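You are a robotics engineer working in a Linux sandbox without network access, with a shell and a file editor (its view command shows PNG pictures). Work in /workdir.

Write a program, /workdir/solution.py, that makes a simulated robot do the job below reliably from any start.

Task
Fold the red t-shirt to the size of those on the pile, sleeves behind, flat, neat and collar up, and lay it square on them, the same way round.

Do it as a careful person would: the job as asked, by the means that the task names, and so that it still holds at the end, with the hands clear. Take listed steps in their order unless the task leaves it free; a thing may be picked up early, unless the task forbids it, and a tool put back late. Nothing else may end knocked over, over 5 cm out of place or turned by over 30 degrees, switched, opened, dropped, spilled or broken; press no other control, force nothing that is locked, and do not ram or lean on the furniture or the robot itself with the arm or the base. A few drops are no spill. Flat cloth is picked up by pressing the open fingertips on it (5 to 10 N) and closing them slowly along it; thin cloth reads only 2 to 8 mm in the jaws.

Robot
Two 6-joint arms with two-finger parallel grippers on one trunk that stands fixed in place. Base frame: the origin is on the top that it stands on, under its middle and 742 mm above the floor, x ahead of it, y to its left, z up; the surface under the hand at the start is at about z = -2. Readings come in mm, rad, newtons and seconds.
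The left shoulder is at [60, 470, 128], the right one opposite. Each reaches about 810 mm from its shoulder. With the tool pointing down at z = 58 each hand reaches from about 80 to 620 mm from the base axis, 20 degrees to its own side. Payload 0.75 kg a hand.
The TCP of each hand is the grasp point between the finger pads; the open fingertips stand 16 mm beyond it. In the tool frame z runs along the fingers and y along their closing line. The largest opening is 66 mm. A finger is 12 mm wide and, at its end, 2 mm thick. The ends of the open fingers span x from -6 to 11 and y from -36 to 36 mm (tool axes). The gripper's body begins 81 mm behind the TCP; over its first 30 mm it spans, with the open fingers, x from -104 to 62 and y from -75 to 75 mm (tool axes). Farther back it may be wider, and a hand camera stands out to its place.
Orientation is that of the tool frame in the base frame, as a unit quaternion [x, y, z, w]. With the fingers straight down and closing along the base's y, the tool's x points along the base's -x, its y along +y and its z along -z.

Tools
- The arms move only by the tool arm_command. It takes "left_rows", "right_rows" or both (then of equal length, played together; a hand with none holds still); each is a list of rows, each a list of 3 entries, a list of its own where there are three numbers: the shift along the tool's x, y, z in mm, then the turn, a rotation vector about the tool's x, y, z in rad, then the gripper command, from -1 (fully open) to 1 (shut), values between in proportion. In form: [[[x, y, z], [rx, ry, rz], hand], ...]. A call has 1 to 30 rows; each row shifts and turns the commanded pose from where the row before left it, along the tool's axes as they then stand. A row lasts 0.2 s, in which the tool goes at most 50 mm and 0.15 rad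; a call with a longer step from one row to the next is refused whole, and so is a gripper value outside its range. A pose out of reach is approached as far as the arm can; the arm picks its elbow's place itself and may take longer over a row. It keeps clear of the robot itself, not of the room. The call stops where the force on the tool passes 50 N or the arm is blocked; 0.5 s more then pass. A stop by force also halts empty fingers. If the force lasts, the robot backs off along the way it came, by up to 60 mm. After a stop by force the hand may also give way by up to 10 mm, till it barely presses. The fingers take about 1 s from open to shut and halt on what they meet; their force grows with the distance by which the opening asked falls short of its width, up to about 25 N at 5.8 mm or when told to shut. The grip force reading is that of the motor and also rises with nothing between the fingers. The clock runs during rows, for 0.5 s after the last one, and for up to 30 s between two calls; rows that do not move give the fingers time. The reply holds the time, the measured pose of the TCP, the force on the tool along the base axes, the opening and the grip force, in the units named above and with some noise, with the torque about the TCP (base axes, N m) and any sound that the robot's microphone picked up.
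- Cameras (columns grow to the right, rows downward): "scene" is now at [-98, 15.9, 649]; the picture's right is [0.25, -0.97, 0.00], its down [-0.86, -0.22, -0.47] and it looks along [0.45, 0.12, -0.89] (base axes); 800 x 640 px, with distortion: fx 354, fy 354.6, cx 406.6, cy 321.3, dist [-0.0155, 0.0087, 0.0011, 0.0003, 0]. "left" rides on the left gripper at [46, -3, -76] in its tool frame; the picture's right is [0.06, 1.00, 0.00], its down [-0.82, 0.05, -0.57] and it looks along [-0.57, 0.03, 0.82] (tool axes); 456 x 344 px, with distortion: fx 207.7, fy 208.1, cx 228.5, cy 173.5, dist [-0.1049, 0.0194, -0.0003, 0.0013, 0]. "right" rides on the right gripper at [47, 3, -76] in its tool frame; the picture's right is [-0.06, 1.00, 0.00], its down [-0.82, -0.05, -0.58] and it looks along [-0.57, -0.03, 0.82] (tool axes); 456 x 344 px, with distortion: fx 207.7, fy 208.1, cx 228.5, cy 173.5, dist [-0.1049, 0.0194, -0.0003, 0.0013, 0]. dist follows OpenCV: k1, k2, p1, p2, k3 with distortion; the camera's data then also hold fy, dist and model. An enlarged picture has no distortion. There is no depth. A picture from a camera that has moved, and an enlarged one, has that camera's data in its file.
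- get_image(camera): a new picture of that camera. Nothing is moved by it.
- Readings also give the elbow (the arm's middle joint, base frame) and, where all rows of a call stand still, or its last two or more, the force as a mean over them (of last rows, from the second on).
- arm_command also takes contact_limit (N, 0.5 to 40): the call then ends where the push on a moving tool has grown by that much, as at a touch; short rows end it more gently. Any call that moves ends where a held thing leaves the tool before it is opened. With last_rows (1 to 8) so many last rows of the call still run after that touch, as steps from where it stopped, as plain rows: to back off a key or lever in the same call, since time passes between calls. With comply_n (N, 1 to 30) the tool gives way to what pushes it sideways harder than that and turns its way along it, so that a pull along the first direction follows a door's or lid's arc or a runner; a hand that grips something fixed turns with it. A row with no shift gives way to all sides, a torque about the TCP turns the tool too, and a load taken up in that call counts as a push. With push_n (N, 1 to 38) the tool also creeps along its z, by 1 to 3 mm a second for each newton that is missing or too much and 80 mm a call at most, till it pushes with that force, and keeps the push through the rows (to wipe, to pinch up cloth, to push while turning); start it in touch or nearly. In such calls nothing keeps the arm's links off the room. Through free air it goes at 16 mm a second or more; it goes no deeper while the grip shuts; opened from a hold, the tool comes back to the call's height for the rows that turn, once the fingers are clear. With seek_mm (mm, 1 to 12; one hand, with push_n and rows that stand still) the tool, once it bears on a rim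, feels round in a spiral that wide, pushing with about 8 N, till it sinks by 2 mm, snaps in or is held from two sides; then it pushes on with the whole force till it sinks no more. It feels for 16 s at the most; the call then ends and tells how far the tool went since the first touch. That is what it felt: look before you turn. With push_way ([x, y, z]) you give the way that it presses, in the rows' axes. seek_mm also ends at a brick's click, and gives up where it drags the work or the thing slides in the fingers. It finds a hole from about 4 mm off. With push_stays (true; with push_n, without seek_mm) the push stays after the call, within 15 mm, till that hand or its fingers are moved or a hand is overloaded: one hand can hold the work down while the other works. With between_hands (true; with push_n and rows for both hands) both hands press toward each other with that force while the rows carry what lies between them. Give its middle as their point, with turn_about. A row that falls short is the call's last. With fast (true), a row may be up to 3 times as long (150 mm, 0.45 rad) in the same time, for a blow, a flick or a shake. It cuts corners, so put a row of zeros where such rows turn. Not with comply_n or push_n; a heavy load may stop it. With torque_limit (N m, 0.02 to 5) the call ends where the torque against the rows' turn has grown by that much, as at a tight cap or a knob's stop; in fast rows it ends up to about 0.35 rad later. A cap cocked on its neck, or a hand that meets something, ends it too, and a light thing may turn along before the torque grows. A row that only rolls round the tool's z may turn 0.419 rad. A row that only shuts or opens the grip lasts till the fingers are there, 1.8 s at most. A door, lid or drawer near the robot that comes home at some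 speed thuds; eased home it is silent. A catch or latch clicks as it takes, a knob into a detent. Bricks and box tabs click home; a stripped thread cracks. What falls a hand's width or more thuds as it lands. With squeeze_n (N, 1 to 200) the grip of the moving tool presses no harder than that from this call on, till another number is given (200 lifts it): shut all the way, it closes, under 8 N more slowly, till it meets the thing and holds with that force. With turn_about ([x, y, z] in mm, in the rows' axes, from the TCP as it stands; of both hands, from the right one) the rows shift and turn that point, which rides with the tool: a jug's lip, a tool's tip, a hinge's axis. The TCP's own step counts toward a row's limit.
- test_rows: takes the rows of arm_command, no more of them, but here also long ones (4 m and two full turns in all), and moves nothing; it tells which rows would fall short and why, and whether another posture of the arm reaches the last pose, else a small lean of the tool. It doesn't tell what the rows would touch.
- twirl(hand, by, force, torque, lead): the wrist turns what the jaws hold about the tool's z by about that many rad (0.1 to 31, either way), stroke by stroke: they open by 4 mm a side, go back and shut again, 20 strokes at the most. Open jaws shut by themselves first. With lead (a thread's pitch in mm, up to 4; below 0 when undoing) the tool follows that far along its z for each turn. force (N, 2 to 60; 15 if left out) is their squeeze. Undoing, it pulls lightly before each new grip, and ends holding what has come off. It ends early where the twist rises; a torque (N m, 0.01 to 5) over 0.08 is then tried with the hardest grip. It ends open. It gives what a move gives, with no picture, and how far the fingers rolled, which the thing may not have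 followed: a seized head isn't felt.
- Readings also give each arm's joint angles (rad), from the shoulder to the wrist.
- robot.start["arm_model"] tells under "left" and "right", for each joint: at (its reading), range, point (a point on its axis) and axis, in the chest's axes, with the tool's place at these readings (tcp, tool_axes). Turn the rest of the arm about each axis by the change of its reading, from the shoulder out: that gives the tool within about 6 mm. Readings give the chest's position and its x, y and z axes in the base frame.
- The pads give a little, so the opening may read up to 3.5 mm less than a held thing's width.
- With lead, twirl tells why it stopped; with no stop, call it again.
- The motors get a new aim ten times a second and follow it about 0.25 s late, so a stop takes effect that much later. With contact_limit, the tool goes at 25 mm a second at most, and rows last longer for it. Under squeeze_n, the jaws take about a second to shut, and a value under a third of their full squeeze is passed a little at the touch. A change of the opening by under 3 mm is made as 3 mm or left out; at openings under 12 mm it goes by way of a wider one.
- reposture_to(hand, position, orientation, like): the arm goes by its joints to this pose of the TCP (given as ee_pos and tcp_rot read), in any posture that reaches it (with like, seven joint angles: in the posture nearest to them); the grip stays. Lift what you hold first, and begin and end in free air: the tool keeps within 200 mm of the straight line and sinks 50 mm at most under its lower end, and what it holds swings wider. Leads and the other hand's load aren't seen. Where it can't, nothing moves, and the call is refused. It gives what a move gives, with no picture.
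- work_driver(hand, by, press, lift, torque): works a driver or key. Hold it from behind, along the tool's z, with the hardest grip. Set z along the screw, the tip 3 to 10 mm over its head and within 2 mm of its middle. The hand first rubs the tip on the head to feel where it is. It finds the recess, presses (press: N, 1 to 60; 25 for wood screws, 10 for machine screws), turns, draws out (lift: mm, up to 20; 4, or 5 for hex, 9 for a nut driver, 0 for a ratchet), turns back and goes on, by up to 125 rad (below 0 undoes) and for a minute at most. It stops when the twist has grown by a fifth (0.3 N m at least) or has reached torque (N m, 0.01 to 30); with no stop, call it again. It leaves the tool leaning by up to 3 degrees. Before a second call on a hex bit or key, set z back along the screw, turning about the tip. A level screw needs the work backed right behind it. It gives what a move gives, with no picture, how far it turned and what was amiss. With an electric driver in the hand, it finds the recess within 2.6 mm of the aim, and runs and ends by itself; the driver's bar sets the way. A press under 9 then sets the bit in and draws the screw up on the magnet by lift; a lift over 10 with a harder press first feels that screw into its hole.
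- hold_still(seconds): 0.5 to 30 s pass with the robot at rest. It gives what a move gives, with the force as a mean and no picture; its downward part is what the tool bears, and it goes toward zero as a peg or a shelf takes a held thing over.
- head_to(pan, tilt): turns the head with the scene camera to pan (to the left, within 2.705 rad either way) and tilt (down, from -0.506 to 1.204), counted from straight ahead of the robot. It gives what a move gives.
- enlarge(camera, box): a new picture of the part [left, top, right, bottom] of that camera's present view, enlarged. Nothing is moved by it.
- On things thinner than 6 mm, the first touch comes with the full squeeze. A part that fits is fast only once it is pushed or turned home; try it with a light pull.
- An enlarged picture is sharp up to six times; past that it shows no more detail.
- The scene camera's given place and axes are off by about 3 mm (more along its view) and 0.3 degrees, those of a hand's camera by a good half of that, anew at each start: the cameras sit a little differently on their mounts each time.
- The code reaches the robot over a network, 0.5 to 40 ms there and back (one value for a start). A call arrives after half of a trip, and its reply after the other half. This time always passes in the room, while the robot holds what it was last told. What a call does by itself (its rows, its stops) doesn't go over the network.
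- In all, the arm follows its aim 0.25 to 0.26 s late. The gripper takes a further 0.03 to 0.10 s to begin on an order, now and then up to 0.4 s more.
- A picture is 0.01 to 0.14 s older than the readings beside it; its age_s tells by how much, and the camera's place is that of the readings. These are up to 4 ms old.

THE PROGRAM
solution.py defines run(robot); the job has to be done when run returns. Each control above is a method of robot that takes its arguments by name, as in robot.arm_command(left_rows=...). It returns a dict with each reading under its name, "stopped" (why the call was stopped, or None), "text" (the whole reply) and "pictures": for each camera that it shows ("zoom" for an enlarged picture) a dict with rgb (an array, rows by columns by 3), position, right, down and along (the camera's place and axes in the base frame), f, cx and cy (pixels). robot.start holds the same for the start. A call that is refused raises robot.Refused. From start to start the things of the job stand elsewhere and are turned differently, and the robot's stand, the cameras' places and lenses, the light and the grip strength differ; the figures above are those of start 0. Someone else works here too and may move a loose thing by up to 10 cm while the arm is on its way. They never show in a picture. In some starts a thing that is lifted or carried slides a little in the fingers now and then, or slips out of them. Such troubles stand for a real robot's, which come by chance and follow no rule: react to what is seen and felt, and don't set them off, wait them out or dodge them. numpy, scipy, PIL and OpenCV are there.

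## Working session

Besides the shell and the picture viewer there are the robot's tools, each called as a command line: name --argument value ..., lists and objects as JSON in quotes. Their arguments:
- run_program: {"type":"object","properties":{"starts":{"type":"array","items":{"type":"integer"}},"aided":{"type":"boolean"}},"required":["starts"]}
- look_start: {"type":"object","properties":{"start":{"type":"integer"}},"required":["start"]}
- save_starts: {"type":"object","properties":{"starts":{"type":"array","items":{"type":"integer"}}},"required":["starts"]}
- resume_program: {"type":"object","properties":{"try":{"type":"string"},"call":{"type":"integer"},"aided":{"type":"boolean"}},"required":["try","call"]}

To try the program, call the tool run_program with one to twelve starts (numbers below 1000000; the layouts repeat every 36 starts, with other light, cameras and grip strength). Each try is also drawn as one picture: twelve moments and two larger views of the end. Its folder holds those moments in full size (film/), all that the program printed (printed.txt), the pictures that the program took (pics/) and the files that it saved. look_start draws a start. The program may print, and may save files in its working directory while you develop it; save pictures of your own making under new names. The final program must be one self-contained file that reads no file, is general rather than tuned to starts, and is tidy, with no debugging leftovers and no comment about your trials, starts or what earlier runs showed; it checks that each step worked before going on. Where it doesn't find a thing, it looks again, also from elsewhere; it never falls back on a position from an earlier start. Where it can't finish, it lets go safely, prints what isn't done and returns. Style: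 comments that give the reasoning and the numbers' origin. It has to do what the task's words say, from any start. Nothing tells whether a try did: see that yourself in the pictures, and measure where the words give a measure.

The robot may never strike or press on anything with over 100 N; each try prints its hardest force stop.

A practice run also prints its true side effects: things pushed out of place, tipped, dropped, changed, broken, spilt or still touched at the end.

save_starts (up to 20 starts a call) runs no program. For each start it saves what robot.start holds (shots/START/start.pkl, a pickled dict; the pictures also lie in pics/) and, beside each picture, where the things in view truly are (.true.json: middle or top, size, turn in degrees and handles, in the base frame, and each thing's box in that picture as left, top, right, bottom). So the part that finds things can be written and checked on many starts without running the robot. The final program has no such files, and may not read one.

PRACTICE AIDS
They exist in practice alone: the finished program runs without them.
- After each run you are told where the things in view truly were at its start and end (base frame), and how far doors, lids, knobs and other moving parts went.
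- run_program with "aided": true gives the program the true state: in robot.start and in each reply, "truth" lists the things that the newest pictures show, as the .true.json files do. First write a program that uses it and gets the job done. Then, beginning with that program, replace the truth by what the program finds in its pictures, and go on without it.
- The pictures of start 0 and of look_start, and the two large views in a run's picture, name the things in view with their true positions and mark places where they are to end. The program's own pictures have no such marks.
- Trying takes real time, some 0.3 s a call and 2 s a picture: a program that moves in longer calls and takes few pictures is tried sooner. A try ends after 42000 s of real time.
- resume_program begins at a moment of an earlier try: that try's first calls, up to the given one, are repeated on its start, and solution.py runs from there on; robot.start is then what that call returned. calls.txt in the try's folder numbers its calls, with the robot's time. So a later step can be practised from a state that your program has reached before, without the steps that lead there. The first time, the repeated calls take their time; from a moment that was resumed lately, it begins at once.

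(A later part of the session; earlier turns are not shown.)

```bash
cd /workdir && sed -n 420,900p src/d_job.py; cat src/z_dev.py
```

```text
    """The shortest slide, about square to one of its sides, that brings the pile into both hands' reach."""
    obstacles = cKDTree(xy(np.r_[packet.points, ROBOT_FEET]))
    ways = [(length * (1 + angle ** 2 + 0.3 * abs(side.real)), length * side * pile.frame.axis * turn(angle))
            for length in range(30, 500, 10) for side in (1, -1, 1j, -1j) for angle in np.linspace(-0.6, 0.6, 9)]
    for _, way in sorted(ways, key=lambda way: way[0]):
        moved = pile._replace(frame=Frame(pile.frame.origin + way, pile.frame.axis))
        if (in_reach(moved, PILE_REACH - 15) and not crowding(obstacles, moved.filled(), 35)
                and plan_push(pile, way)[3] == 1):
            return way
    raise Failed("there is no room to slide the pile nearer")


def share_out(grips):
    """Of two grips, the one farther left goes to the left hand."""
    return dict(zip(HANDS, sorted(grips, key=lambda grip: -grip.place.imag)))


def easy_facing(hand, place, facing):
    """`facing`, or the nearest to it that keeps the wrist's roll well within its range."""
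    away = unit(place - SHOULDER[hand])
    return away * turn(np.clip(np.angle(facing / away), -1.35, 1.35))


class Hanger:
    """Both hands carrying the cloth by two corners, as one rigid bar. `end` is where they will let go."""

    def __init__(self, arms, end):
        self.arms, self.end = arms, end
        left, right = (arms.read(hand).place for hand in HANDS)
        self.span = abs(left - right)
        self.start = Frame((left + right) / 2, -1j * unit(left - right))
        self.facing = {}
        for hand in HANDS:
            facing = arms.aim[hand].facing / self.start.axis * end.axis
            self.facing[hand] = easy_facing(hand, self.place(hand, end), facing) / end.axis

    def place(self, hand, frame):
        return frame.at(0.5j * SIDE[hand] * self.span)

    def go(self, stations, step=46):
        poses = [carrying_both([self.place(hand, frame) for hand in HANDS], z,
                               [self.facing[hand] * frame.axis for hand in HANDS]) for frame, z in stations]
        self.arms.move(dict(zip(HANDS, zip(*poses))), step=step)
        if not all(self.arms.holds(hand) for hand in HANDS):
            raise Failed("the cloth slipped out of the fingers")

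    def lift(self, above):
        """Straight up at first, so that nothing is dragged; then up to the full height."""
        places, facings = zip(*((self.arms.read(hand).place, self.arms.aim[hand].facing) for hand in HANDS))
        self.arms.move({hand: [pose] for hand, pose in zip(HANDS, carrying_both(places, 130, facings))})
        half_way = Frame((self.start.origin + above.origin) / 2, unit(self.start.axis + above.axis))
        self.go([(half_way, 320), (above, HANG_Z)])

    def lay(self, end, length, end_height):
        """Go forward as fast as down: the cloth then lays itself out under the hands without sliding."""
        run = next(back for back in range(length, 0, -10) if end.at(-back).real > 55
                   and abs(self.place("left", end) - back * end.axis - SHOULDER["left"]) > 150)
        slope = [(Frame(end.at(-back), end.axis), back + 10) for back in np.linspace(run, 20, 6)]
        self.go([(slope[0][0], HANG_Z - 35)] + slope[1:] + [(end, TABLE_Z + end_height)])


def run(robot):
    job = Job(robot)
    job.survey()
    shirt = job.spread()
    shirt = job.fold_sides(shirt)
    shirt = job.fold_hem(shirt)
    job.stack(shirt)


# ================= DEV ONLY =================
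import os, sys, time, pickle, traceback
from PIL import Image
START = int(os.getcwd().split('start')[-1]) if 'start' in os.getcwd() else -1
T0 = time.time(); D = {'n': 0, 'truth': [], 'raw': None, 'view': None, 'h': 0}
def c2(z): return f"({z.real:.0f},{z.imag:.0f})"
class Spy:
    def __init__(s, rb): s.rb = rb; s.start = rb.start; s.Refused = rb.Refused; s.calls = 0
    def __getattr__(s, name):
        f = getattr(s.rb, name)
        def g(**kw):
            r = f(**kw); s.calls += 1
            if r.get('pictures'):
                D['raw'] = list(r['pictures'].values())[0]
                if kw.get('camera') == 'scene': D['truth'] = r.get('truth') or []
            if name == 'arm_command':
                st = [x.name for x in traceback.extract_stack()[:-1] if x.name not in ('move', 'play', 'g', 'w')][-2:]
                hs = [h for h in HANDS if h + '_rows' in kw]
                ex = [l[:150] for l in r['text'].split('\n') if 'reach' in l or 'sound' in l or 'short' in l]
                sp = (r['stopped'] or '').replace('the force on the tool changed by as much as was asked', 'touch').split(';')[0]
                print(f"#{s.calls} [{time.time()-T0:.0f} {r['time']:.1f}] {'/'.join(st)} n{len(kw[hs[0]+'_rows'])}", *[f"| {h[0]} {np.round(np.array(r[h+'_ee_pos'])+16*Rotation.from_quat(r[h+'_tcp_rot']).as_matrix()[:,2]).astype(int)} F{np.round(r[h+'_contact_force']).astype(int)} o{r[h+'_opening']}" for h in hs], sp, ex or '')
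            return r
        return g
def topv(raw, x0, x1, y0, y1, z, s=1.):
    p = Picture(raw); X, Y = np.meshgrid(np.arange(x1, x0, -s), np.arange(y1, y0, -s), indexing='ij')
    P = (np.stack([X, Y, np.full(X.shape, z)], -1) - p.position) @ p.axes.T; x, y = P[..., 0] / P[..., 2], P[..., 1] / P[..., 2]
    r2 = x * x + y * y; k = 1 + p.distortion[0] * r2 + p.distortion[1] * r2 * r2
    return cv2.remap(raw['rgb'], (p.lens[0, 0] * x * k + p.lens[0, 2]).astype(np.float32), (p.lens[1, 1] * y * k + p.lens[1, 2]).astype(np.float32), cv2.INTER_LINEAR)
def wrap(cls, name):
    def deco(fn):
        old = getattr(cls, name)
        def w(*a, **k): return fn(old, *a, **k)
        setattr(cls, name, w); return fn
    return deco
def red_truth(): return next((t for t in D['truth'] if t['name'] == 'red t-shirt'), None)
@wrap(Job, 'see_shirt')
def _(old, s, height=3):
    o, p = old(s, height); D['n'] += 1; t = red_truth(); n = f"t{D['n']:02d}"
    pickle.dump((D['raw'], t, D['truth']), open(n + '.pkl', 'wb'))
    lo = complex(o.points.real.min(), o.points.imag.min()); hi = complex(o.points.real.max(), o.points.imag.max()); m = (lo + hi) / 2
    R = 300 if max((hi - lo).real, (hi - lo).imag) > 310 else 175; sc = R / 250
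    x1, y1 = m.real + R, m.imag + R; tv = topv(D['raw'], x1 - 2 * R + .01, x1, y1 - 2 * R + .01, y1, TABLE_Z + height, sc).copy()
    P = lambda z: (int((y1 - z.imag) / sc), int((x1 - z.real) / sc))
    for x in range(0, 700, 100): cv2.putText(tv, f'-{x}', (0, P(x + 0j)[1] + 4), 0, .4, (0, 160, 255))
    for y in range(-700, 700, 100): cv2.putText(tv, f'|{y}', (P(y * 1j)[0] - 2, 495), 0, .4, (0, 160, 255))
    if t and 'own_corners' in t:
        for i, c in enumerate(t['own_corners'] + [t['neck']]): q = P(complex(*c[:2])); cv2.circle(tv, q, 3, (0, 0, 255), -1); cv2.putText(tv, str(i), q, 0, .5, (0, 0, 255))
    D['view'] = (n, tv, P); Image.fromarray(tv).save(n + '.png')
    print('LOOK', n, f'call {s.robot.calls} area {o.area/1000:.0f}', t and {k: (np.array(v).astype(int).tolist() if k != 'lies_open' else v) for k, v in t.items() if k not in ('name', 'box', 'corners')})
    return o, p
@wrap(Job, 'pinch')
def _(old, s, grips, outline, *a, **k):
    n, tv, P = D['view']; poses = plan_pinch(grips)
    for h, g in grips.items():
        cv2.line(tv, P(g.place - g.outward * g.opening / 2), P(g.place + g.outward * g.opening / 2), (0, 255, 0) if h == 'left' else (0, 255, 255), 2)
        print('PINCH', h, c2(g.place), f'out {np.degrees(np.angle(g.outward)):.0f}', poses and f'facing {np.degrees(np.angle(poses[h].facing)):.0f} lean {poses[h].lean:.2f}')
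    Image.fromarray(tv).save(n + '.png')
    return old(s, grips, outline, *a, **k)
@wrap(Job, 'sight')
def _(old, s, hand, grip, outline, floor):
    r = old(s, hand, grip, outline, floor); D['h'] += 1; now = s.arms.read(hand)
    print('  sight', hand, f"h{D['h']:02d}", r is not None and c2(r), f'floor {floor:.0f}')
    x1, y1 = grip.place.real + 75, grip.place.imag + 75; tv = topv(D['raw'], x1 - 149.9, x1, y1 - 149.9, y1, floor + outline.height, .6).copy()
    P = lambda z: (int((y1 - z.imag) / .6), int((x1 - z.real) / .6))
    for q in outline.points + (r or 0): cv2.circle(tv, P(q), 1, (0, 0, 255) if r is not None else (255, 0, 255), -1)
    cv2.circle(tv, P(grip.place + (r or 0)), 3, (0, 255, 0), -1); cv2.circle(tv, P(now.place), 3, (255, 255, 0), -1)
    Image.fromarray(tv).save(f"h{D['h']:02d}.png"); return r
@wrap(Job, 'slack')
def _(old, s):
    r = old(s); print(f"  slack {r:.0f} span {abs(s.arms.read('left').place-s.arms.read('right').place):.0f}"); return r
@wrap(Job, 'over_pile')
def _(old, s, hanger):
    m = np.mean([s.arms.aim[h].place for h in HANDS]); s.close_up(s.picture('scene'), m + np.array([190j, -190j, 190j, -190j]), np.array([320, 320, 0, 0])); Image.fromarray(D['raw']['rgb']).save(f"t{D['n']:02d}_hang.png")
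@wrap(Job, 'see_pile')
def _(old, s):
    b = old(s); print('PILE', c2(b.frame.origin), f'{np.degrees(np.angle(b.frame.axis)):.0f} {b.length:.0f}x{b.width:.0f}', [(t['name'][7:12], t['centre']) for t in D['truth'] if 'folded' in t['name']]); return b
@wrap(Job, 'see_top')
def _(old, s, below):
    b = old(s, below); print('TOP', c2(b.frame.origin), f'{np.degrees(np.angle(b.frame.axis)):.0f} {b.length:.0f}x{b.width:.0f}', [(t['name'][7:12], t['centre']) for t in D['truth'] if 'folded' in t['name']]); return b
_run = run
def run(robot):
    sys.stdout = open('log.txt', 'w', buffering=1)
    try: (globals().get('experiment') or _run)(Spy(robot))
    except Exception: traceback.print_exc(file=sys.stdout)
```

run_program --starts '[0,1,2,5,7,8,9,13,16,18,24,31]' --aided true

```text
start 0: the program ran to its end; ended at 291 s after 233 calls; force stops 1, the hardest at 60 N; side effects: none; picture: runs/027_start0/film.png
truly, at the start (base frame, mm): red t-shirt middle [378.0, 158.0, 24.0], its own corners (two of the hem, then the upper outer ends) [[377.0, 177.0, -1.0], [336.0, 125.0, -1.0], [310.0, 92.0, 3.0], [423.0, 246.0, -1.0]], the middle of its top edge [270.0, 118.0, -1.0], 24% lying open; folded green t-shirt middle [299.0, -169.0, 28.0]; folded blue t-shirt middle [304.0, -161.0, 8.0]; blue washing tub middle [559.0, 587.0, 33.0], turned -7.0 degrees
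truly, at the end (base frame, mm): red t-shirt middle [280.0, 169.0, 4.0], its own corners (two of the hem, then the upper outer ends) [[510.0, 250.0, 14.0], [445.0, -21.0, 7.0], [117.0, -11.0, 20.0], [241.0, 414.0, 6.0]], the middle of its top edge [89.0, 228.0, 3.0], 87% lying open; folded green t-shirt middle [299.0, -169.0, 28.0]; folded blue t-shirt middle [304.0, -161.0, 8.0]; blue washing tub middle [559.0, 587.0, 33.0], turned -7.0 degrees

start 1: the program ran to its end; ended at 337 s after 255 calls; force stops 0; side effects: none; picture: runs/027_start1/film.png
truly, at the start (base frame, mm): red t-shirt middle [306.0, 163.0, 20.0], its own corners (two of the hem, then the upper outer ends) [[304.0, 181.0, -5.0], [267.0, 126.0, -5.0], [244.0, 90.0, -1.0], [343.0, 254.0, -5.0]], the middle of its top edge [203.0, 112.0, -5.0], 24% lying open; folded green t-shirt middle [168.0, -260.0, 24.0]; folded blue t-shirt middle [176.0, -256.0, 4.0]
truly, at the end (base frame, mm): red t-shirt middle [291.0, 157.0, 1.0], its own corners (two of the hem, then the upper outer ends) [[531.0, 220.0, 9.0], [504.0, 106.0, 16.0], [200.0, -31.0, 3.0], [245.0, 390.0, 14.0]], the middle of its top edge [87.0, 192.0, 2.0], 74% lying open; folded green t-shirt middle [168.0, -260.0, 24.0]; folded blue t-shirt middle [176.0, -256.0, 4.0]; blue washing tub middle [537.0, 610.0, 29.0], turned -9.0 degrees

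start 2: the program ran to its end; ended at 296 s after 228 calls; force stops 0; side effects: none; picture: runs/027_start2/film.png
truly, at the start (base frame, mm): red t-shirt middle [217.0, 54.0, 24.0], its own corners (two of the hem, then the upper outer ends) [[228.0, 69.0, 0.0], [164.0, 54.0, 0.0], [123.0, 44.0, 4.0], [307.0, 94.0, 0.0]], the middle of its top edge [107.0, 88.0, 0.0], 23% lying open; blue washing tub middle [531.0, 521.0, 34.0], turned -17.0 degrees; folded green t-shirt middle [182.0, -225.0, 28.0]; folded blue t-shirt middle [190.0, -222.0, 9.0]
truly, at the end (base frame, mm): red t-shirt middle [257.0, 149.0, 6.0], its own corners (two of the hem, then the upper outer ends) [[524.0, 209.0, 11.0], [409.0, -61.0, 10.0], [80.0, 77.0, 0.0], [233.0, 394.0, 9.0]], the middle of its top edge [137.0, 169.0, 1.0], 84% lying open; folded green t-shirt middle [182.0, -225.0, 28.0]; folded blue t-shirt middle [190.0, -222.0, 9.0]; blue washing tub middle [531.0, 521.0, 34.0], turned -17.0 degrees

start 5: the program ran to its end; ended at 283 s after 217 calls; force stops 1, the hardest at 57 N; side effects: none; picture: runs/027_start5/film.png
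truly, at the start (base frame, mm): red t-shirt middle [417.0, 3.0, 22.0], its own corners (two of the hem, then the upper outer ends) [[430.0, 17.0, -2.0], [364.0, 11.0, -2.0], [322.0, 7.0, 2.0], [512.0, 31.0, -3.0]], the middle of its top edge [313.0, 53.0, -2.0], 24% lying open; folded green t-shirt middle [446.0, -407.0, 26.0]; folded blue t-shirt middle [454.0, -406.0, 6.0]
truly, at the end (base frame, mm): red t-shirt middle [369.0, 38.0, 3.0], its own corners (two of the hem, then the upper outer ends) [[468.0, 281.0, 11.0], [315.0, 84.0, -2.0], [503.0, -202.0, 3.0], [156.0, 132.0, 8.0]], the middle of its top edge [268.0, -103.0, -1.0], 69% lying open; folded green t-shirt middle [446.0, -407.0, 26.0]; folded blue t-shirt middle [454.0, -406.0, 6.0]

start 7: the program ran to its end; ended at 57 s after 60 calls; force stops 0; side effects: none; picture: runs/027_start7/film.png
truly, at the start (base frame, mm): red t-shirt middle [239.0, 70.0, 16.0], its own corners (two of the hem, then the upper outer ends) [[241.0, 89.0, -8.0], [193.0, 43.0, -8.0], [163.0, 13.0, -4.0], [295.0, 152.0, -9.0]], the middle of its top edge [127.0, 43.0, -8.0], 24% lying open; folded green t-shirt middle [302.0, -283.0, 20.0]; folded blue t-shirt middle [302.0, -274.0, 0.0]; blue washing tub middle [461.0, 469.0, 26.0], turned -6.0 degrees
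truly, at the end (base frame, mm): red t-shirt middle [343.0, 81.0, -2.0], its own corners (two of the hem, then the upper outer ends) [[247.0, 218.0, -8.0], [98.0, 44.0, -6.0], [296.0, -18.0, 13.0], [452.0, 231.0, 3.0]], the middle of its top edge [454.0, -18.0, 16.0], 68% lying open; folded green t-shirt middle [302.0, -283.0, 20.0]; folded blue t-shirt middle [302.0, -274.0, 0.0]; blue washing tub middle [461.0, 469.0, 26.0], turned -6.0 degrees

start 8: the program ran to its end; ended at 291 s after 225 calls; force stops 0; side effects: none; picture: runs/027_start8/film.png
truly, at the start (base frame, mm): red t-shirt middle [311.0, 8.0, 20.0], its own corners (two of the hem, then the upper outer ends) [[321.0, 24.0, -4.0], [258.0, 3.0, -4.0], [218.0, -12.0, 0.0], [397.0, 57.0, -4.0]], the middle of its top edge [198.0, 31.0, -4.0], 24% lying open; folded green t-shirt middle [306.0, -364.0, 24.0]; folded blue t-shirt middle [309.0, -356.0, 5.0]
truly, at the end (base frame, mm): red t-shirt middle [395.0, 42.0, 4.0], its own corners (two of the hem, then the upper outer ends) [[488.0, 276.0, 28.0], [280.0, 106.0, -3.0], [476.0, -185.0, 5.0], [204.0, 80.0, 4.0]], the middle of its top edge [374.0, -110.0, -1.0], 53% lying open; folded green t-shirt middle [306.0, -364.0, 24.0]; folded blue t-shirt middle [309.0, -356.0, 5.0]; blue washing tub middle [558.0, 510.0, 30.0], turned -11.0 degrees

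start 9: the program ran to its end; ended at 254 s after 199 calls; force stops 0; side effects: none; picture: runs/027_start9/film.png
truly, at the start (base frame, mm): red t-shirt middle [322.0, 54.0, 20.0], its own corners (two of the hem, then the upper outer ends) [[330.0, 71.0, -5.0], [270.0, 42.0, -5.0], [232.0, 24.0, -1.0], [402.0, 113.0, -5.0]], the middle of its top edge [208.0, 64.0, -5.0], 24% lying open; folded green t-shirt middle [385.0, -195.0, 24.0]; folded blue t-shirt middle [388.0, -187.0, 4.0]; blue washing tub middle [521.0, 553.0, 29.0], turned -10.0 degrees
truly, at the end (base frame, mm): red t-shirt middle [386.0, -221.0, 40.0], its own corners (two of the hem, then the upper outer ends) [[413.0, -98.0, 36.0], [478.0, -275.0, 3.0], [467.0, -186.0, 42.0], [282.0, -92.0, -5.0]], the middle of its top edge [473.0, -182.0, 38.0], 29% lying open; folded green t-shirt middle [385.0, -196.0, 22.0]; blue washing tub middle [521.0, 553.0, 29.0], turned -10.0 degrees; folded blue t-shirt middle [388.0, -187.0, 3.0]

start 13: the program ran to its end; ended at 260 s after 211 calls; force stops 0; side effects: yd tee is still touched; picture: runs/027_start13/film.png
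truly, at the start (base frame, mm): red t-shirt middle [193.0, 46.0, 24.0], its own corners (two of the hem, then the upper outer ends) [[199.0, 64.0, 0.0], [143.0, 27.0, 0.0], [108.0, 4.0, 4.0], [264.0, 115.0, 0.0]], the middle of its top edge [79.0, 40.0, 0.0], 24% lying open; folded green t-shirt middle [345.0, -336.0, 29.0]; folded blue t-shirt middle [352.0, -332.0, 9.0]; blue washing tub middle [468.0, 481.0, 34.0], turned -6.0 degrees
truly, at the end (base frame, mm): red t-shirt middle [305.0, 103.0, 12.0], its own corners (two of the hem, then the upper outer ends) [[461.0, 44.0, 12.0], [477.0, 74.0, 19.0], [250.0, 118.0, 22.0], [287.0, 145.0, 34.0]], the middle of its top edge [106.0, 144.0, 2.0], 44% lying open; folded blue t-shirt middle [352.0, -332.0, 9.0]; folded green t-shirt middle [345.0, -336.0, 29.0]; blue washing tub middle [468.0, 481.0, 34.0], turned -6.0 degrees

start 16: the program ran to its end; ended at 130 s after 117 calls; force stops 0; side effects: none; picture: runs/027_start16/film.png
truly, at the start (base frame, mm): red t-shirt middle [125.0, 138.0, 16.0], its own corners (two of the hem, then the upper outer ends) [[137.0, 153.0, -8.0], [72.0, 139.0, -8.0], [31.0, 129.0, -4.0], [216.0, 178.0, -8.0]], the middle of its top edge [16.0, 174.0, -8.0], 24% lying open; blue washing tub middle [411.0, 602.0, 26.0], turned -5.0 degrees; folded green t-shirt middle [272.0, -209.0, 20.0]; folded blue t-shirt middle [272.0, -201.0, 1.0]
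truly, at the end (base frame, mm): red t-shirt middle [125.0, 138.0, 16.0], its own corners (two of the hem, then the upper outer ends) [[137.0, 153.0, -8.0], [72.0, 139.0, -8.0], [31.0, 129.0, -4.0], [216.0, 178.0, -8.0]], the middle of its top edge [16.0, 174.0, -8.0], 24% lying open

start 18: the program ran to its end; ended at 290 s after 218 calls; force stops 0; side effects: none; picture: runs/027_start18/film.png
truly, at the start (base frame, mm): red t-shirt middle [209.0, 167.0, 19.0], its own corners (two of the hem, then the upper outer ends) [[218.0, 184.0, -6.0], [157.0, 157.0, -6.0], [118.0, 140.0, -2.0], [290.0, 223.0, -6.0]], the middle of its top edge [95.0, 180.0, -5.0], 23% lying open; blue washing tub middle [428.0, 585.0, 28.0], turned -7.0 degrees; folded green t-shirt middle [96.0, -234.0, 23.0]; folded blue t-shirt middle [104.0, -231.0, 3.0]
truly, at the end (base frame, mm): red t-shirt middle [98.0, -215.0, 44.0], its own corners (two of the hem, then the upper outer ends) [[192.0, -185.0, 33.0], [114.0, -303.0, 34.0], [123.0, -273.0, 67.0], [179.0, -220.0, 34.0]], the middle of its top edge [174.0, -276.0, 36.0], 26% lying open; blue washing tub middle [428.0, 585.0, 28.0], turned -7.0 degrees; folded green t-shirt middle [89.0, -232.0, 19.0]; folded blue t-shirt middle [102.0, -230.0, 2.0]

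start 24: the program ran to its end; ended at 319 s after 243 calls; force stops 0; side effects: none; picture: runs/027_start24/film.png
truly, at the start (base frame, mm): red t-shirt middle [449.0, 64.0, 24.0], its own corners (two of the hem, then the upper outer ends) [[455.0, 82.0, 0.0], [399.0, 45.0, 0.0], [365.0, 21.0, 4.0], [519.0, 134.0, 0.0]], the middle of its top edge [335.0, 57.0, 0.0], 24% lying open; folded green t-shirt middle [392.0, -374.0, 29.0]; folded blue t-shirt middle [400.0, -372.0, 9.0]
truly, at the end (base frame, mm): red t-shirt middle [229.0, 207.0, 12.0], its own corners (two of the hem, then the upper outer ends) [[150.0, 235.0, 5.0], [203.0, 199.0, 30.0], [188.0, 226.0, 13.0], [246.0, 241.0, 24.0]], the middle of its top edge [91.0, 230.0, 1.0], 28% lying open

start 31: the program ran to its end; ended at 64 s after 63 calls; force stops 0; side effects: none; picture: runs/027_start31/film.png
truly, at the start (base frame, mm): red t-shirt middle [393.0, -136.0, 20.0], its own corners (two of the hem, then the upper outer ends) [[398.0, -118.0, -4.0], [344.0, -158.0, -4.0], [311.0, -184.0, 0.0], [459.0, -63.0, -4.0]], the middle of its top edge [279.0, -149.0, -4.0], 24% lying open; folded green t-shirt middle [344.0, -530.0, 24.0]; folded blue t-shirt middle [352.0, -527.0, 5.0]
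truly, at the end (base frame, mm): red t-shirt middle [349.0, 52.0, 3.0], its own corners (two of the hem, then the upper outer ends) [[263.0, 209.0, -4.0], [112.0, 30.0, -4.0], [322.0, -140.0, -4.0], [461.0, 179.0, 14.0]], the middle of its top edge [457.0, -44.0, 13.0], 71% lying open; folded green t-shirt middle [344.0, -530.0, 24.0]; folded blue t-shirt middle [352.0, -527.0, 5.0]
```

```bash
cd /workdir && cat dev/mont.py; for s in 0 1 2 5 7 8 9 13 16 18 24 31; do echo "=== $s"; grep -E "Starting over|Error|Failed|^TOP|^PILE" runs/027_start$s/log.txt | cut -c1-170; grep -c LOOK runs/027_start$s/log.txt; tail -1 runs/027_start$s/log.txt | cut -c1-150; done
```

```text
import sys,glob,os
from PIL import Image, ImageDraw
def mont(files,out,cols=3,w=600):
    ims=[Image.open(f).convert('RGB') for f in files]
    h=max(int(w*i.height/i.width) for i in ims); h=min(h,int(w*1.0))
    rows=(len(ims)+cols-1)//cols
    W=Image.new('RGB',(cols*w,rows*h))
    for k,(f,i) in enumerate(zip(files,ims)):
        s=min(w/i.width,h/i.height); i=i.resize((int(i.width*s),int(i.height*s)),Image.LANCZOS)
        ImageDraw.Draw(i).text((3,3),'/'.join(f.split('/')[-3:]).replace('pics/','').replace('runs/','')[:-4],fill=(255,255,0),stroke_width=1,stroke_fill=(0,0,0))
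        W.paste(i,((k%cols)*w,(k//cols)*h))
    W.save(out)
if __name__=='__main__':
    cols,w=int(sys.argv[1]),int(sys.argv[2])
    fs=[f for f in sys.argv[3:] if 'pics/000_' not in f]
    mont(fs,'/workdir/v/m.png',cols,w); print(len(fs))
=== 0
Starting over: stopped in row 3 (left hand): the held thing left the tool; the commanded pose is now the measured one
Starting over: stopped in row 1 (left hand): the force on the tool passed its limit at 60 N (the readings are from after the stop); the commanded pose is now the measured
    raise Failed("the shirt would not lie flat")
<run_path>.Failed: the shirt would not lie flat
10
<run_path>.Failed: the shirt would not lie flat
=== 1
    raise Failed("the fingers did not get hold of the cloth")
<run_path>.Failed: the fingers did not get hold of the cloth
11
<run_path>.Failed: the fingers did not get hold of the cloth
=== 2
    raise Failed("the shirt would not lie flat")
<run_path>.Failed: the shirt would not lie flat
10
<run_path>.Failed: the shirt would not lie flat
=== 5
Starting over: stopped in row 1 (left hand): the force on the tool passed its limit at 57 N (the readings are from after the stop); the commanded pose is now the measured
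    raise Failed("the shirt would not lie flat")
<run_path>.Failed: the shirt would not lie flat
10
<run_path>.Failed: the shirt would not lie flat
=== 7
Starting over: the shirt's edge is out of reach
Starting over: the shirt's edge is out of reach
Starting over: the shirt's edge is out of reach
Starting over: the shirt's edge is out of reach
Starting over: the shirt's edge is out of reach
Starting over: the shirt's edge is out of reach
Starting over: the shirt's edge is out of reach
Starting over: the shirt's edge is out of reach
Starting over: the shirt's edge is out of reach
    raise Failed("the shirt would not lie flat")
<run_path>.Failed: the shirt would not lie flat
10
<run_path>.Failed: the shirt would not lie flat
=== 8
    raise Failed("the shirt would not lie flat")
<run_path>.Failed: the shirt would not lie flat
10
<run_path>.Failed: the shirt would not lie flat
=== 9
Starting over: the shirt's edge is out of reach
PILE (382,-199) 25 214x179 [('green', [385.0, -195.0, 24.0]), ('blue ', [388.0, -187.0, 4.0])]
TOP (376,-184) 31 188x268 [('green', [385.0, -196.0, 22.0]), ('blue ', [388.0, -187.0, 3.0])]
14
TOP (376,-184) 31 188x268 [('green', [385.0, -196.0, 22.0]), ('blue ', [388.0, -187.0, 3.0])]
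=== 13
    raise Failed("something is in the way of the fingers")
<run_path>.Failed: something is in the way of the fingers
12
<run_path>.Failed: something is in the way of the fingers
=== 16
Starting over: the fingers did not get hold of the cloth
Starting over: the shirt no longer lies as it was seen
Starting over: the shirt no longer lies as it was seen
Starting over: the shirt no longer lies as it was seen
Starting over: the shirt no longer lies as it was seen
Starting over: the shirt no longer lies as it was seen
Starting over: the shirt no longer lies as it was seen
Starting over: the shirt no longer lies as it was seen
Starting over: the shirt no longer lies as it was seen
Starting over: the shirt no longer lies as it was seen
    raise Failed("the shirt would not lie flat")
<run_path>.Failed: the shirt would not lie flat
10
<run_path>.Failed: the shirt would not lie flat
=== 18
PILE (96,-236) -22 215x180 [('green', [96.0, -234.0, 23.0]), ('blue ', [104.0, -231.0, 3.0])]
TOP (108,-220) -34 207x209 [('green', [89.0, -232.0, 19.0]), ('blue ', [102.0, -230.0, 2.0])]
13
TOP (108,-220) -34 207x209 [('green', [89.0, -232.0, 19.0]), ('blue ', [102.0, -230.0, 2.0])]
=== 24
PILE (380,-370) -34 215x179 []
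PILE (380,-370) -35 215x179 [('green', [392.0, -374.0, 29.0]), ('blue ', [400.0, -372.0, 9.0])]
PILE (380,-370) 145 213x179 [('green', [392.0, -374.0, 29.0]), ('blue ', [400.0, -372.0, 9.0])]
PILE (380,-370) -34 215x179 [('green', [392.0, -374.0, 29.0]), ('blue ', [400.0, -372.0, 9.0])]
PILE (380,-370) -34 215x179 [('green', [392.0, -374.0, 29.0]), ('blue ', [400.0, -372.0, 9.0])]
    raise Failed("the shirt no longer lies as it was seen")
<run_path>.Failed: the shirt no longer lies as it was seen
14
<run_path>.Failed: the shirt no longer lies as it was seen
=== 31
Starting over: the shirt's edge is out of reach
Starting over: the shirt's edge is out of reach
Starting over: the shirt's edge is out of reach
Starting over: the shirt's edge is out of reach
Starting over: the shirt's edge is out of reach
Starting over: the shirt's edge is out of reach
Starting over: the shirt's edge is out of reach
Starting over: the shirt's edge is out of reach
Starting over: the shirt's edge is out of reach
    raise Failed("the shirt would not lie flat")
<run_path>.Failed: the shirt would not lie flat
10
<run_path>.Failed: the shirt would not lie flat
```

```bash
cd /workdir && python3 dev/mont.py 5 380 runs/027_start0/t??.png runs/027_start2/t??.png
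```

```text
20
```

View /workdir/v/m.png

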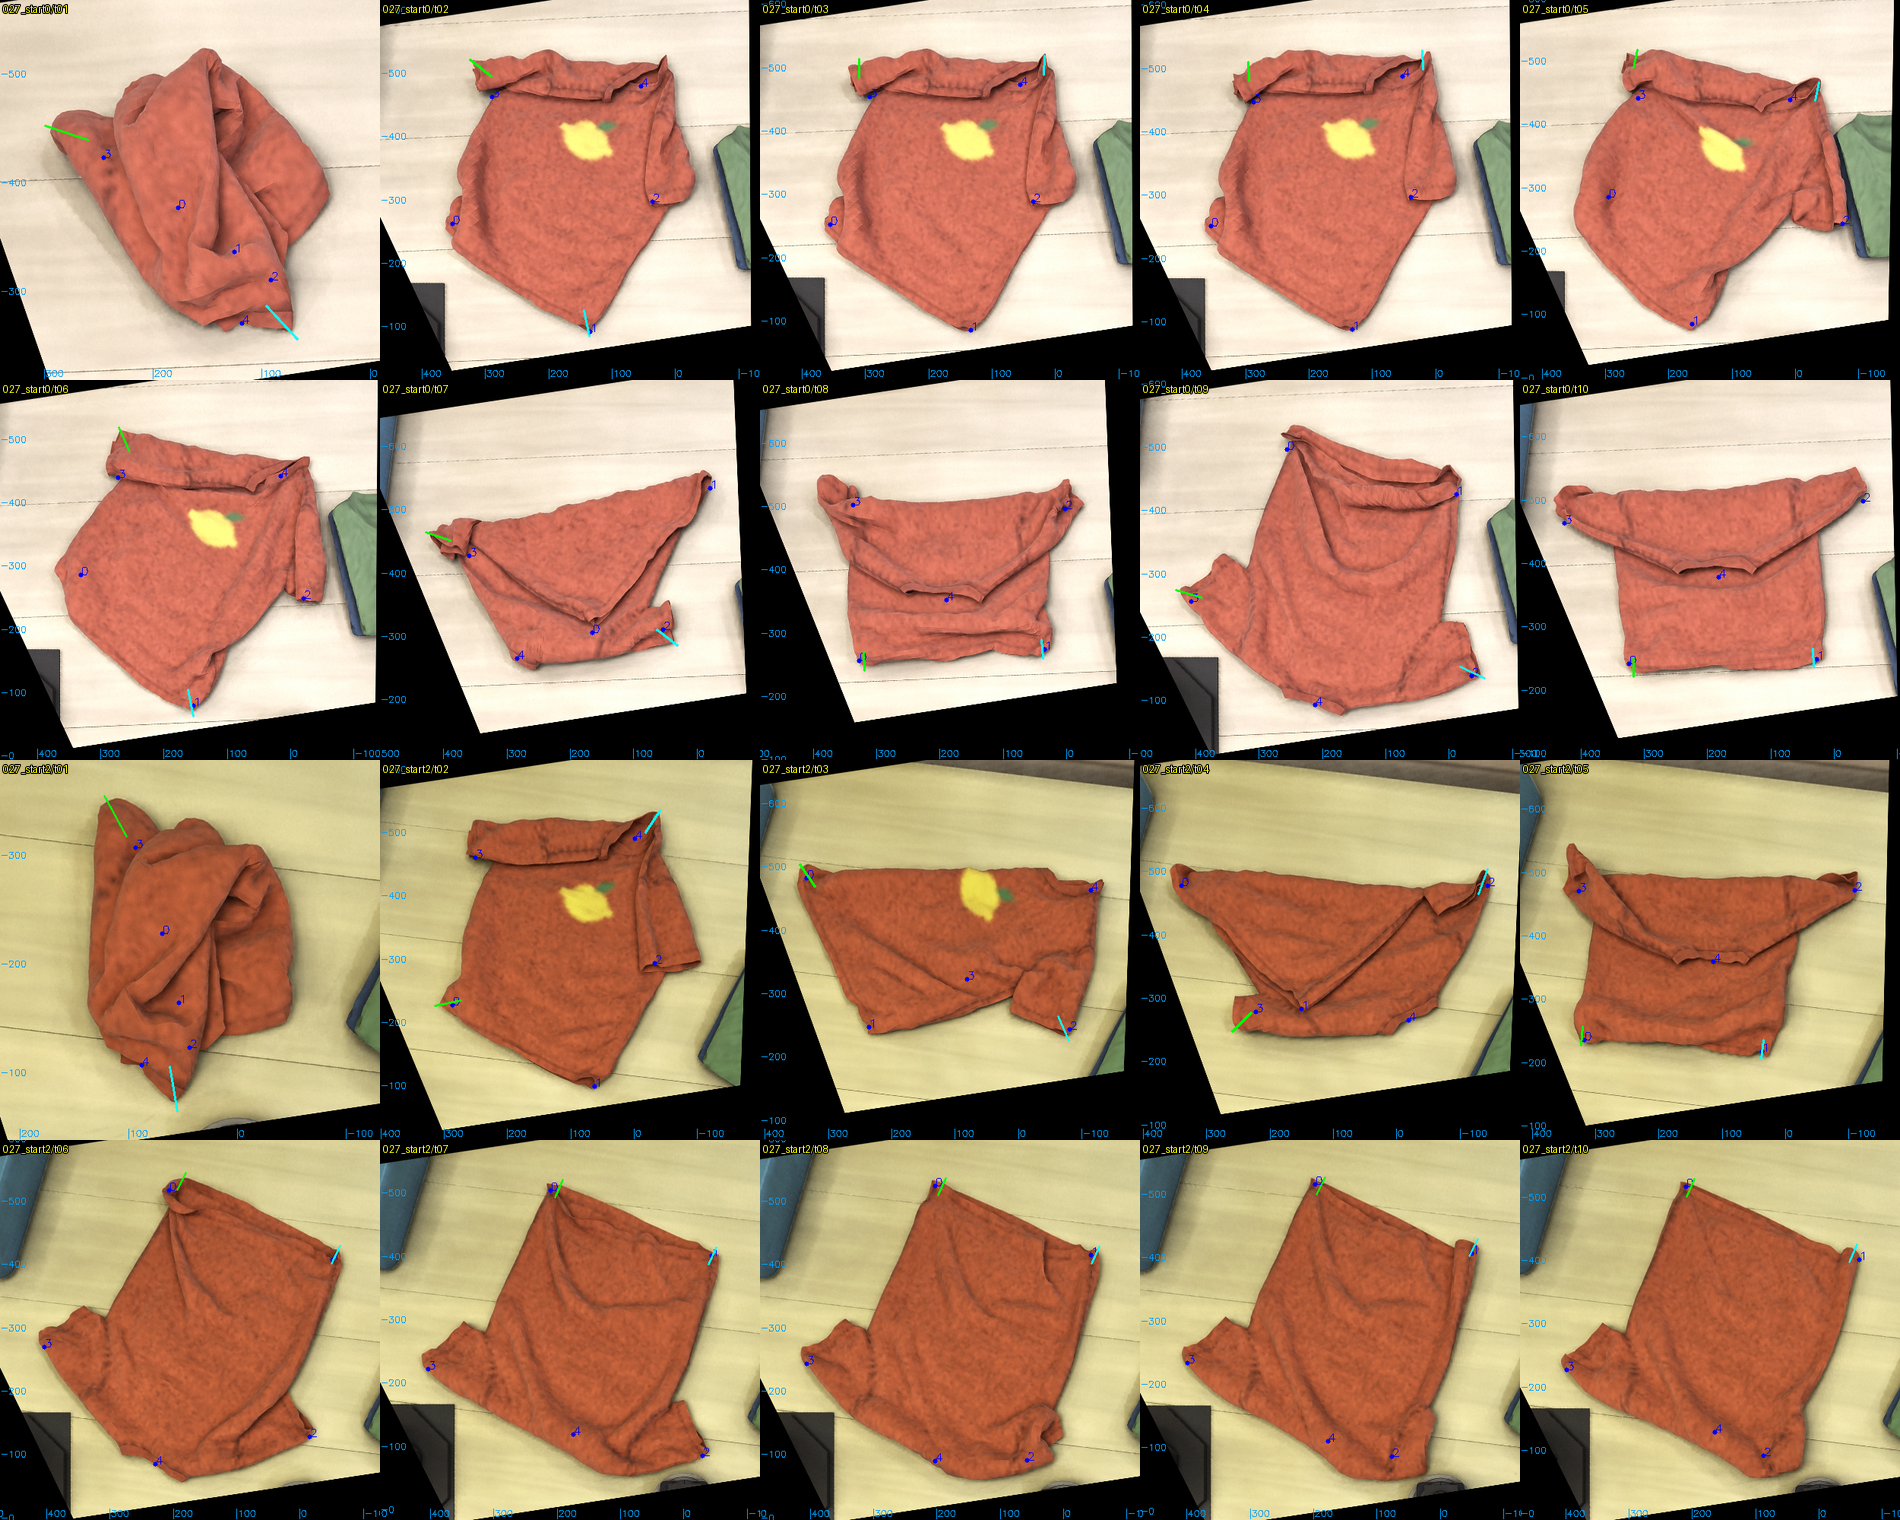

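```bash
cd /workdir && python3 dev/mont.py 6 320 runs/027_start1/t??.png runs/027_start18/t*.png
```

```text
25
```

View /workdir/v/m.png

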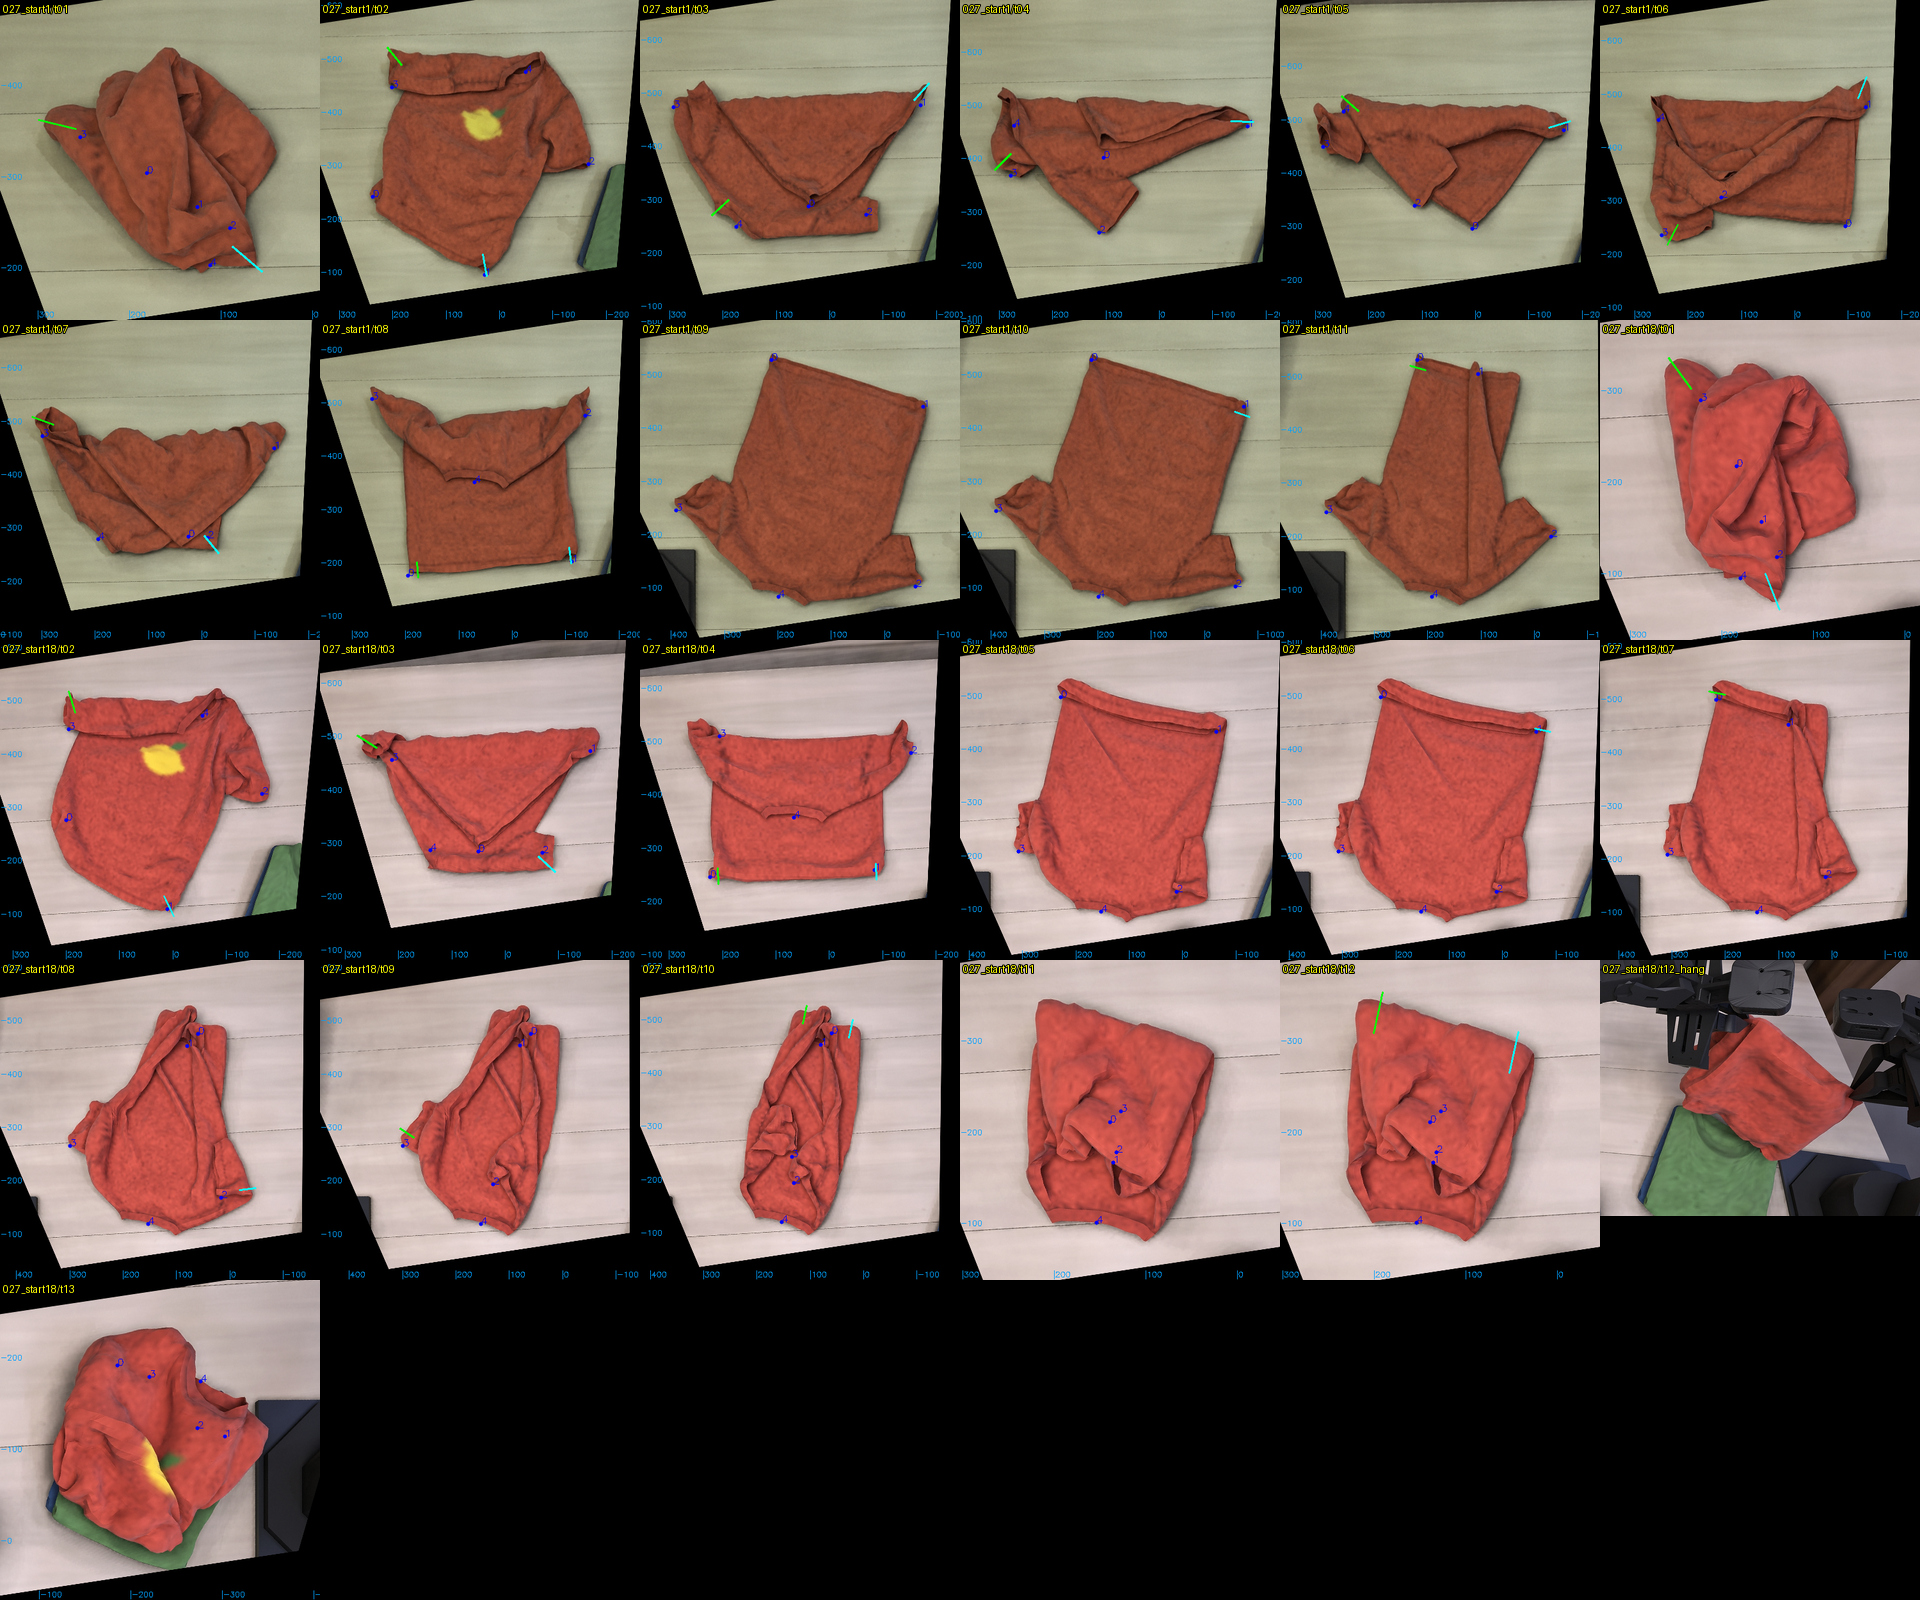

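```bash
cd /workdir && python3 dev/mont.py 7 280 runs/027_start9/t*.png runs/027_start13/t??.png runs/027_start24/t??.png
```

```text
41
```

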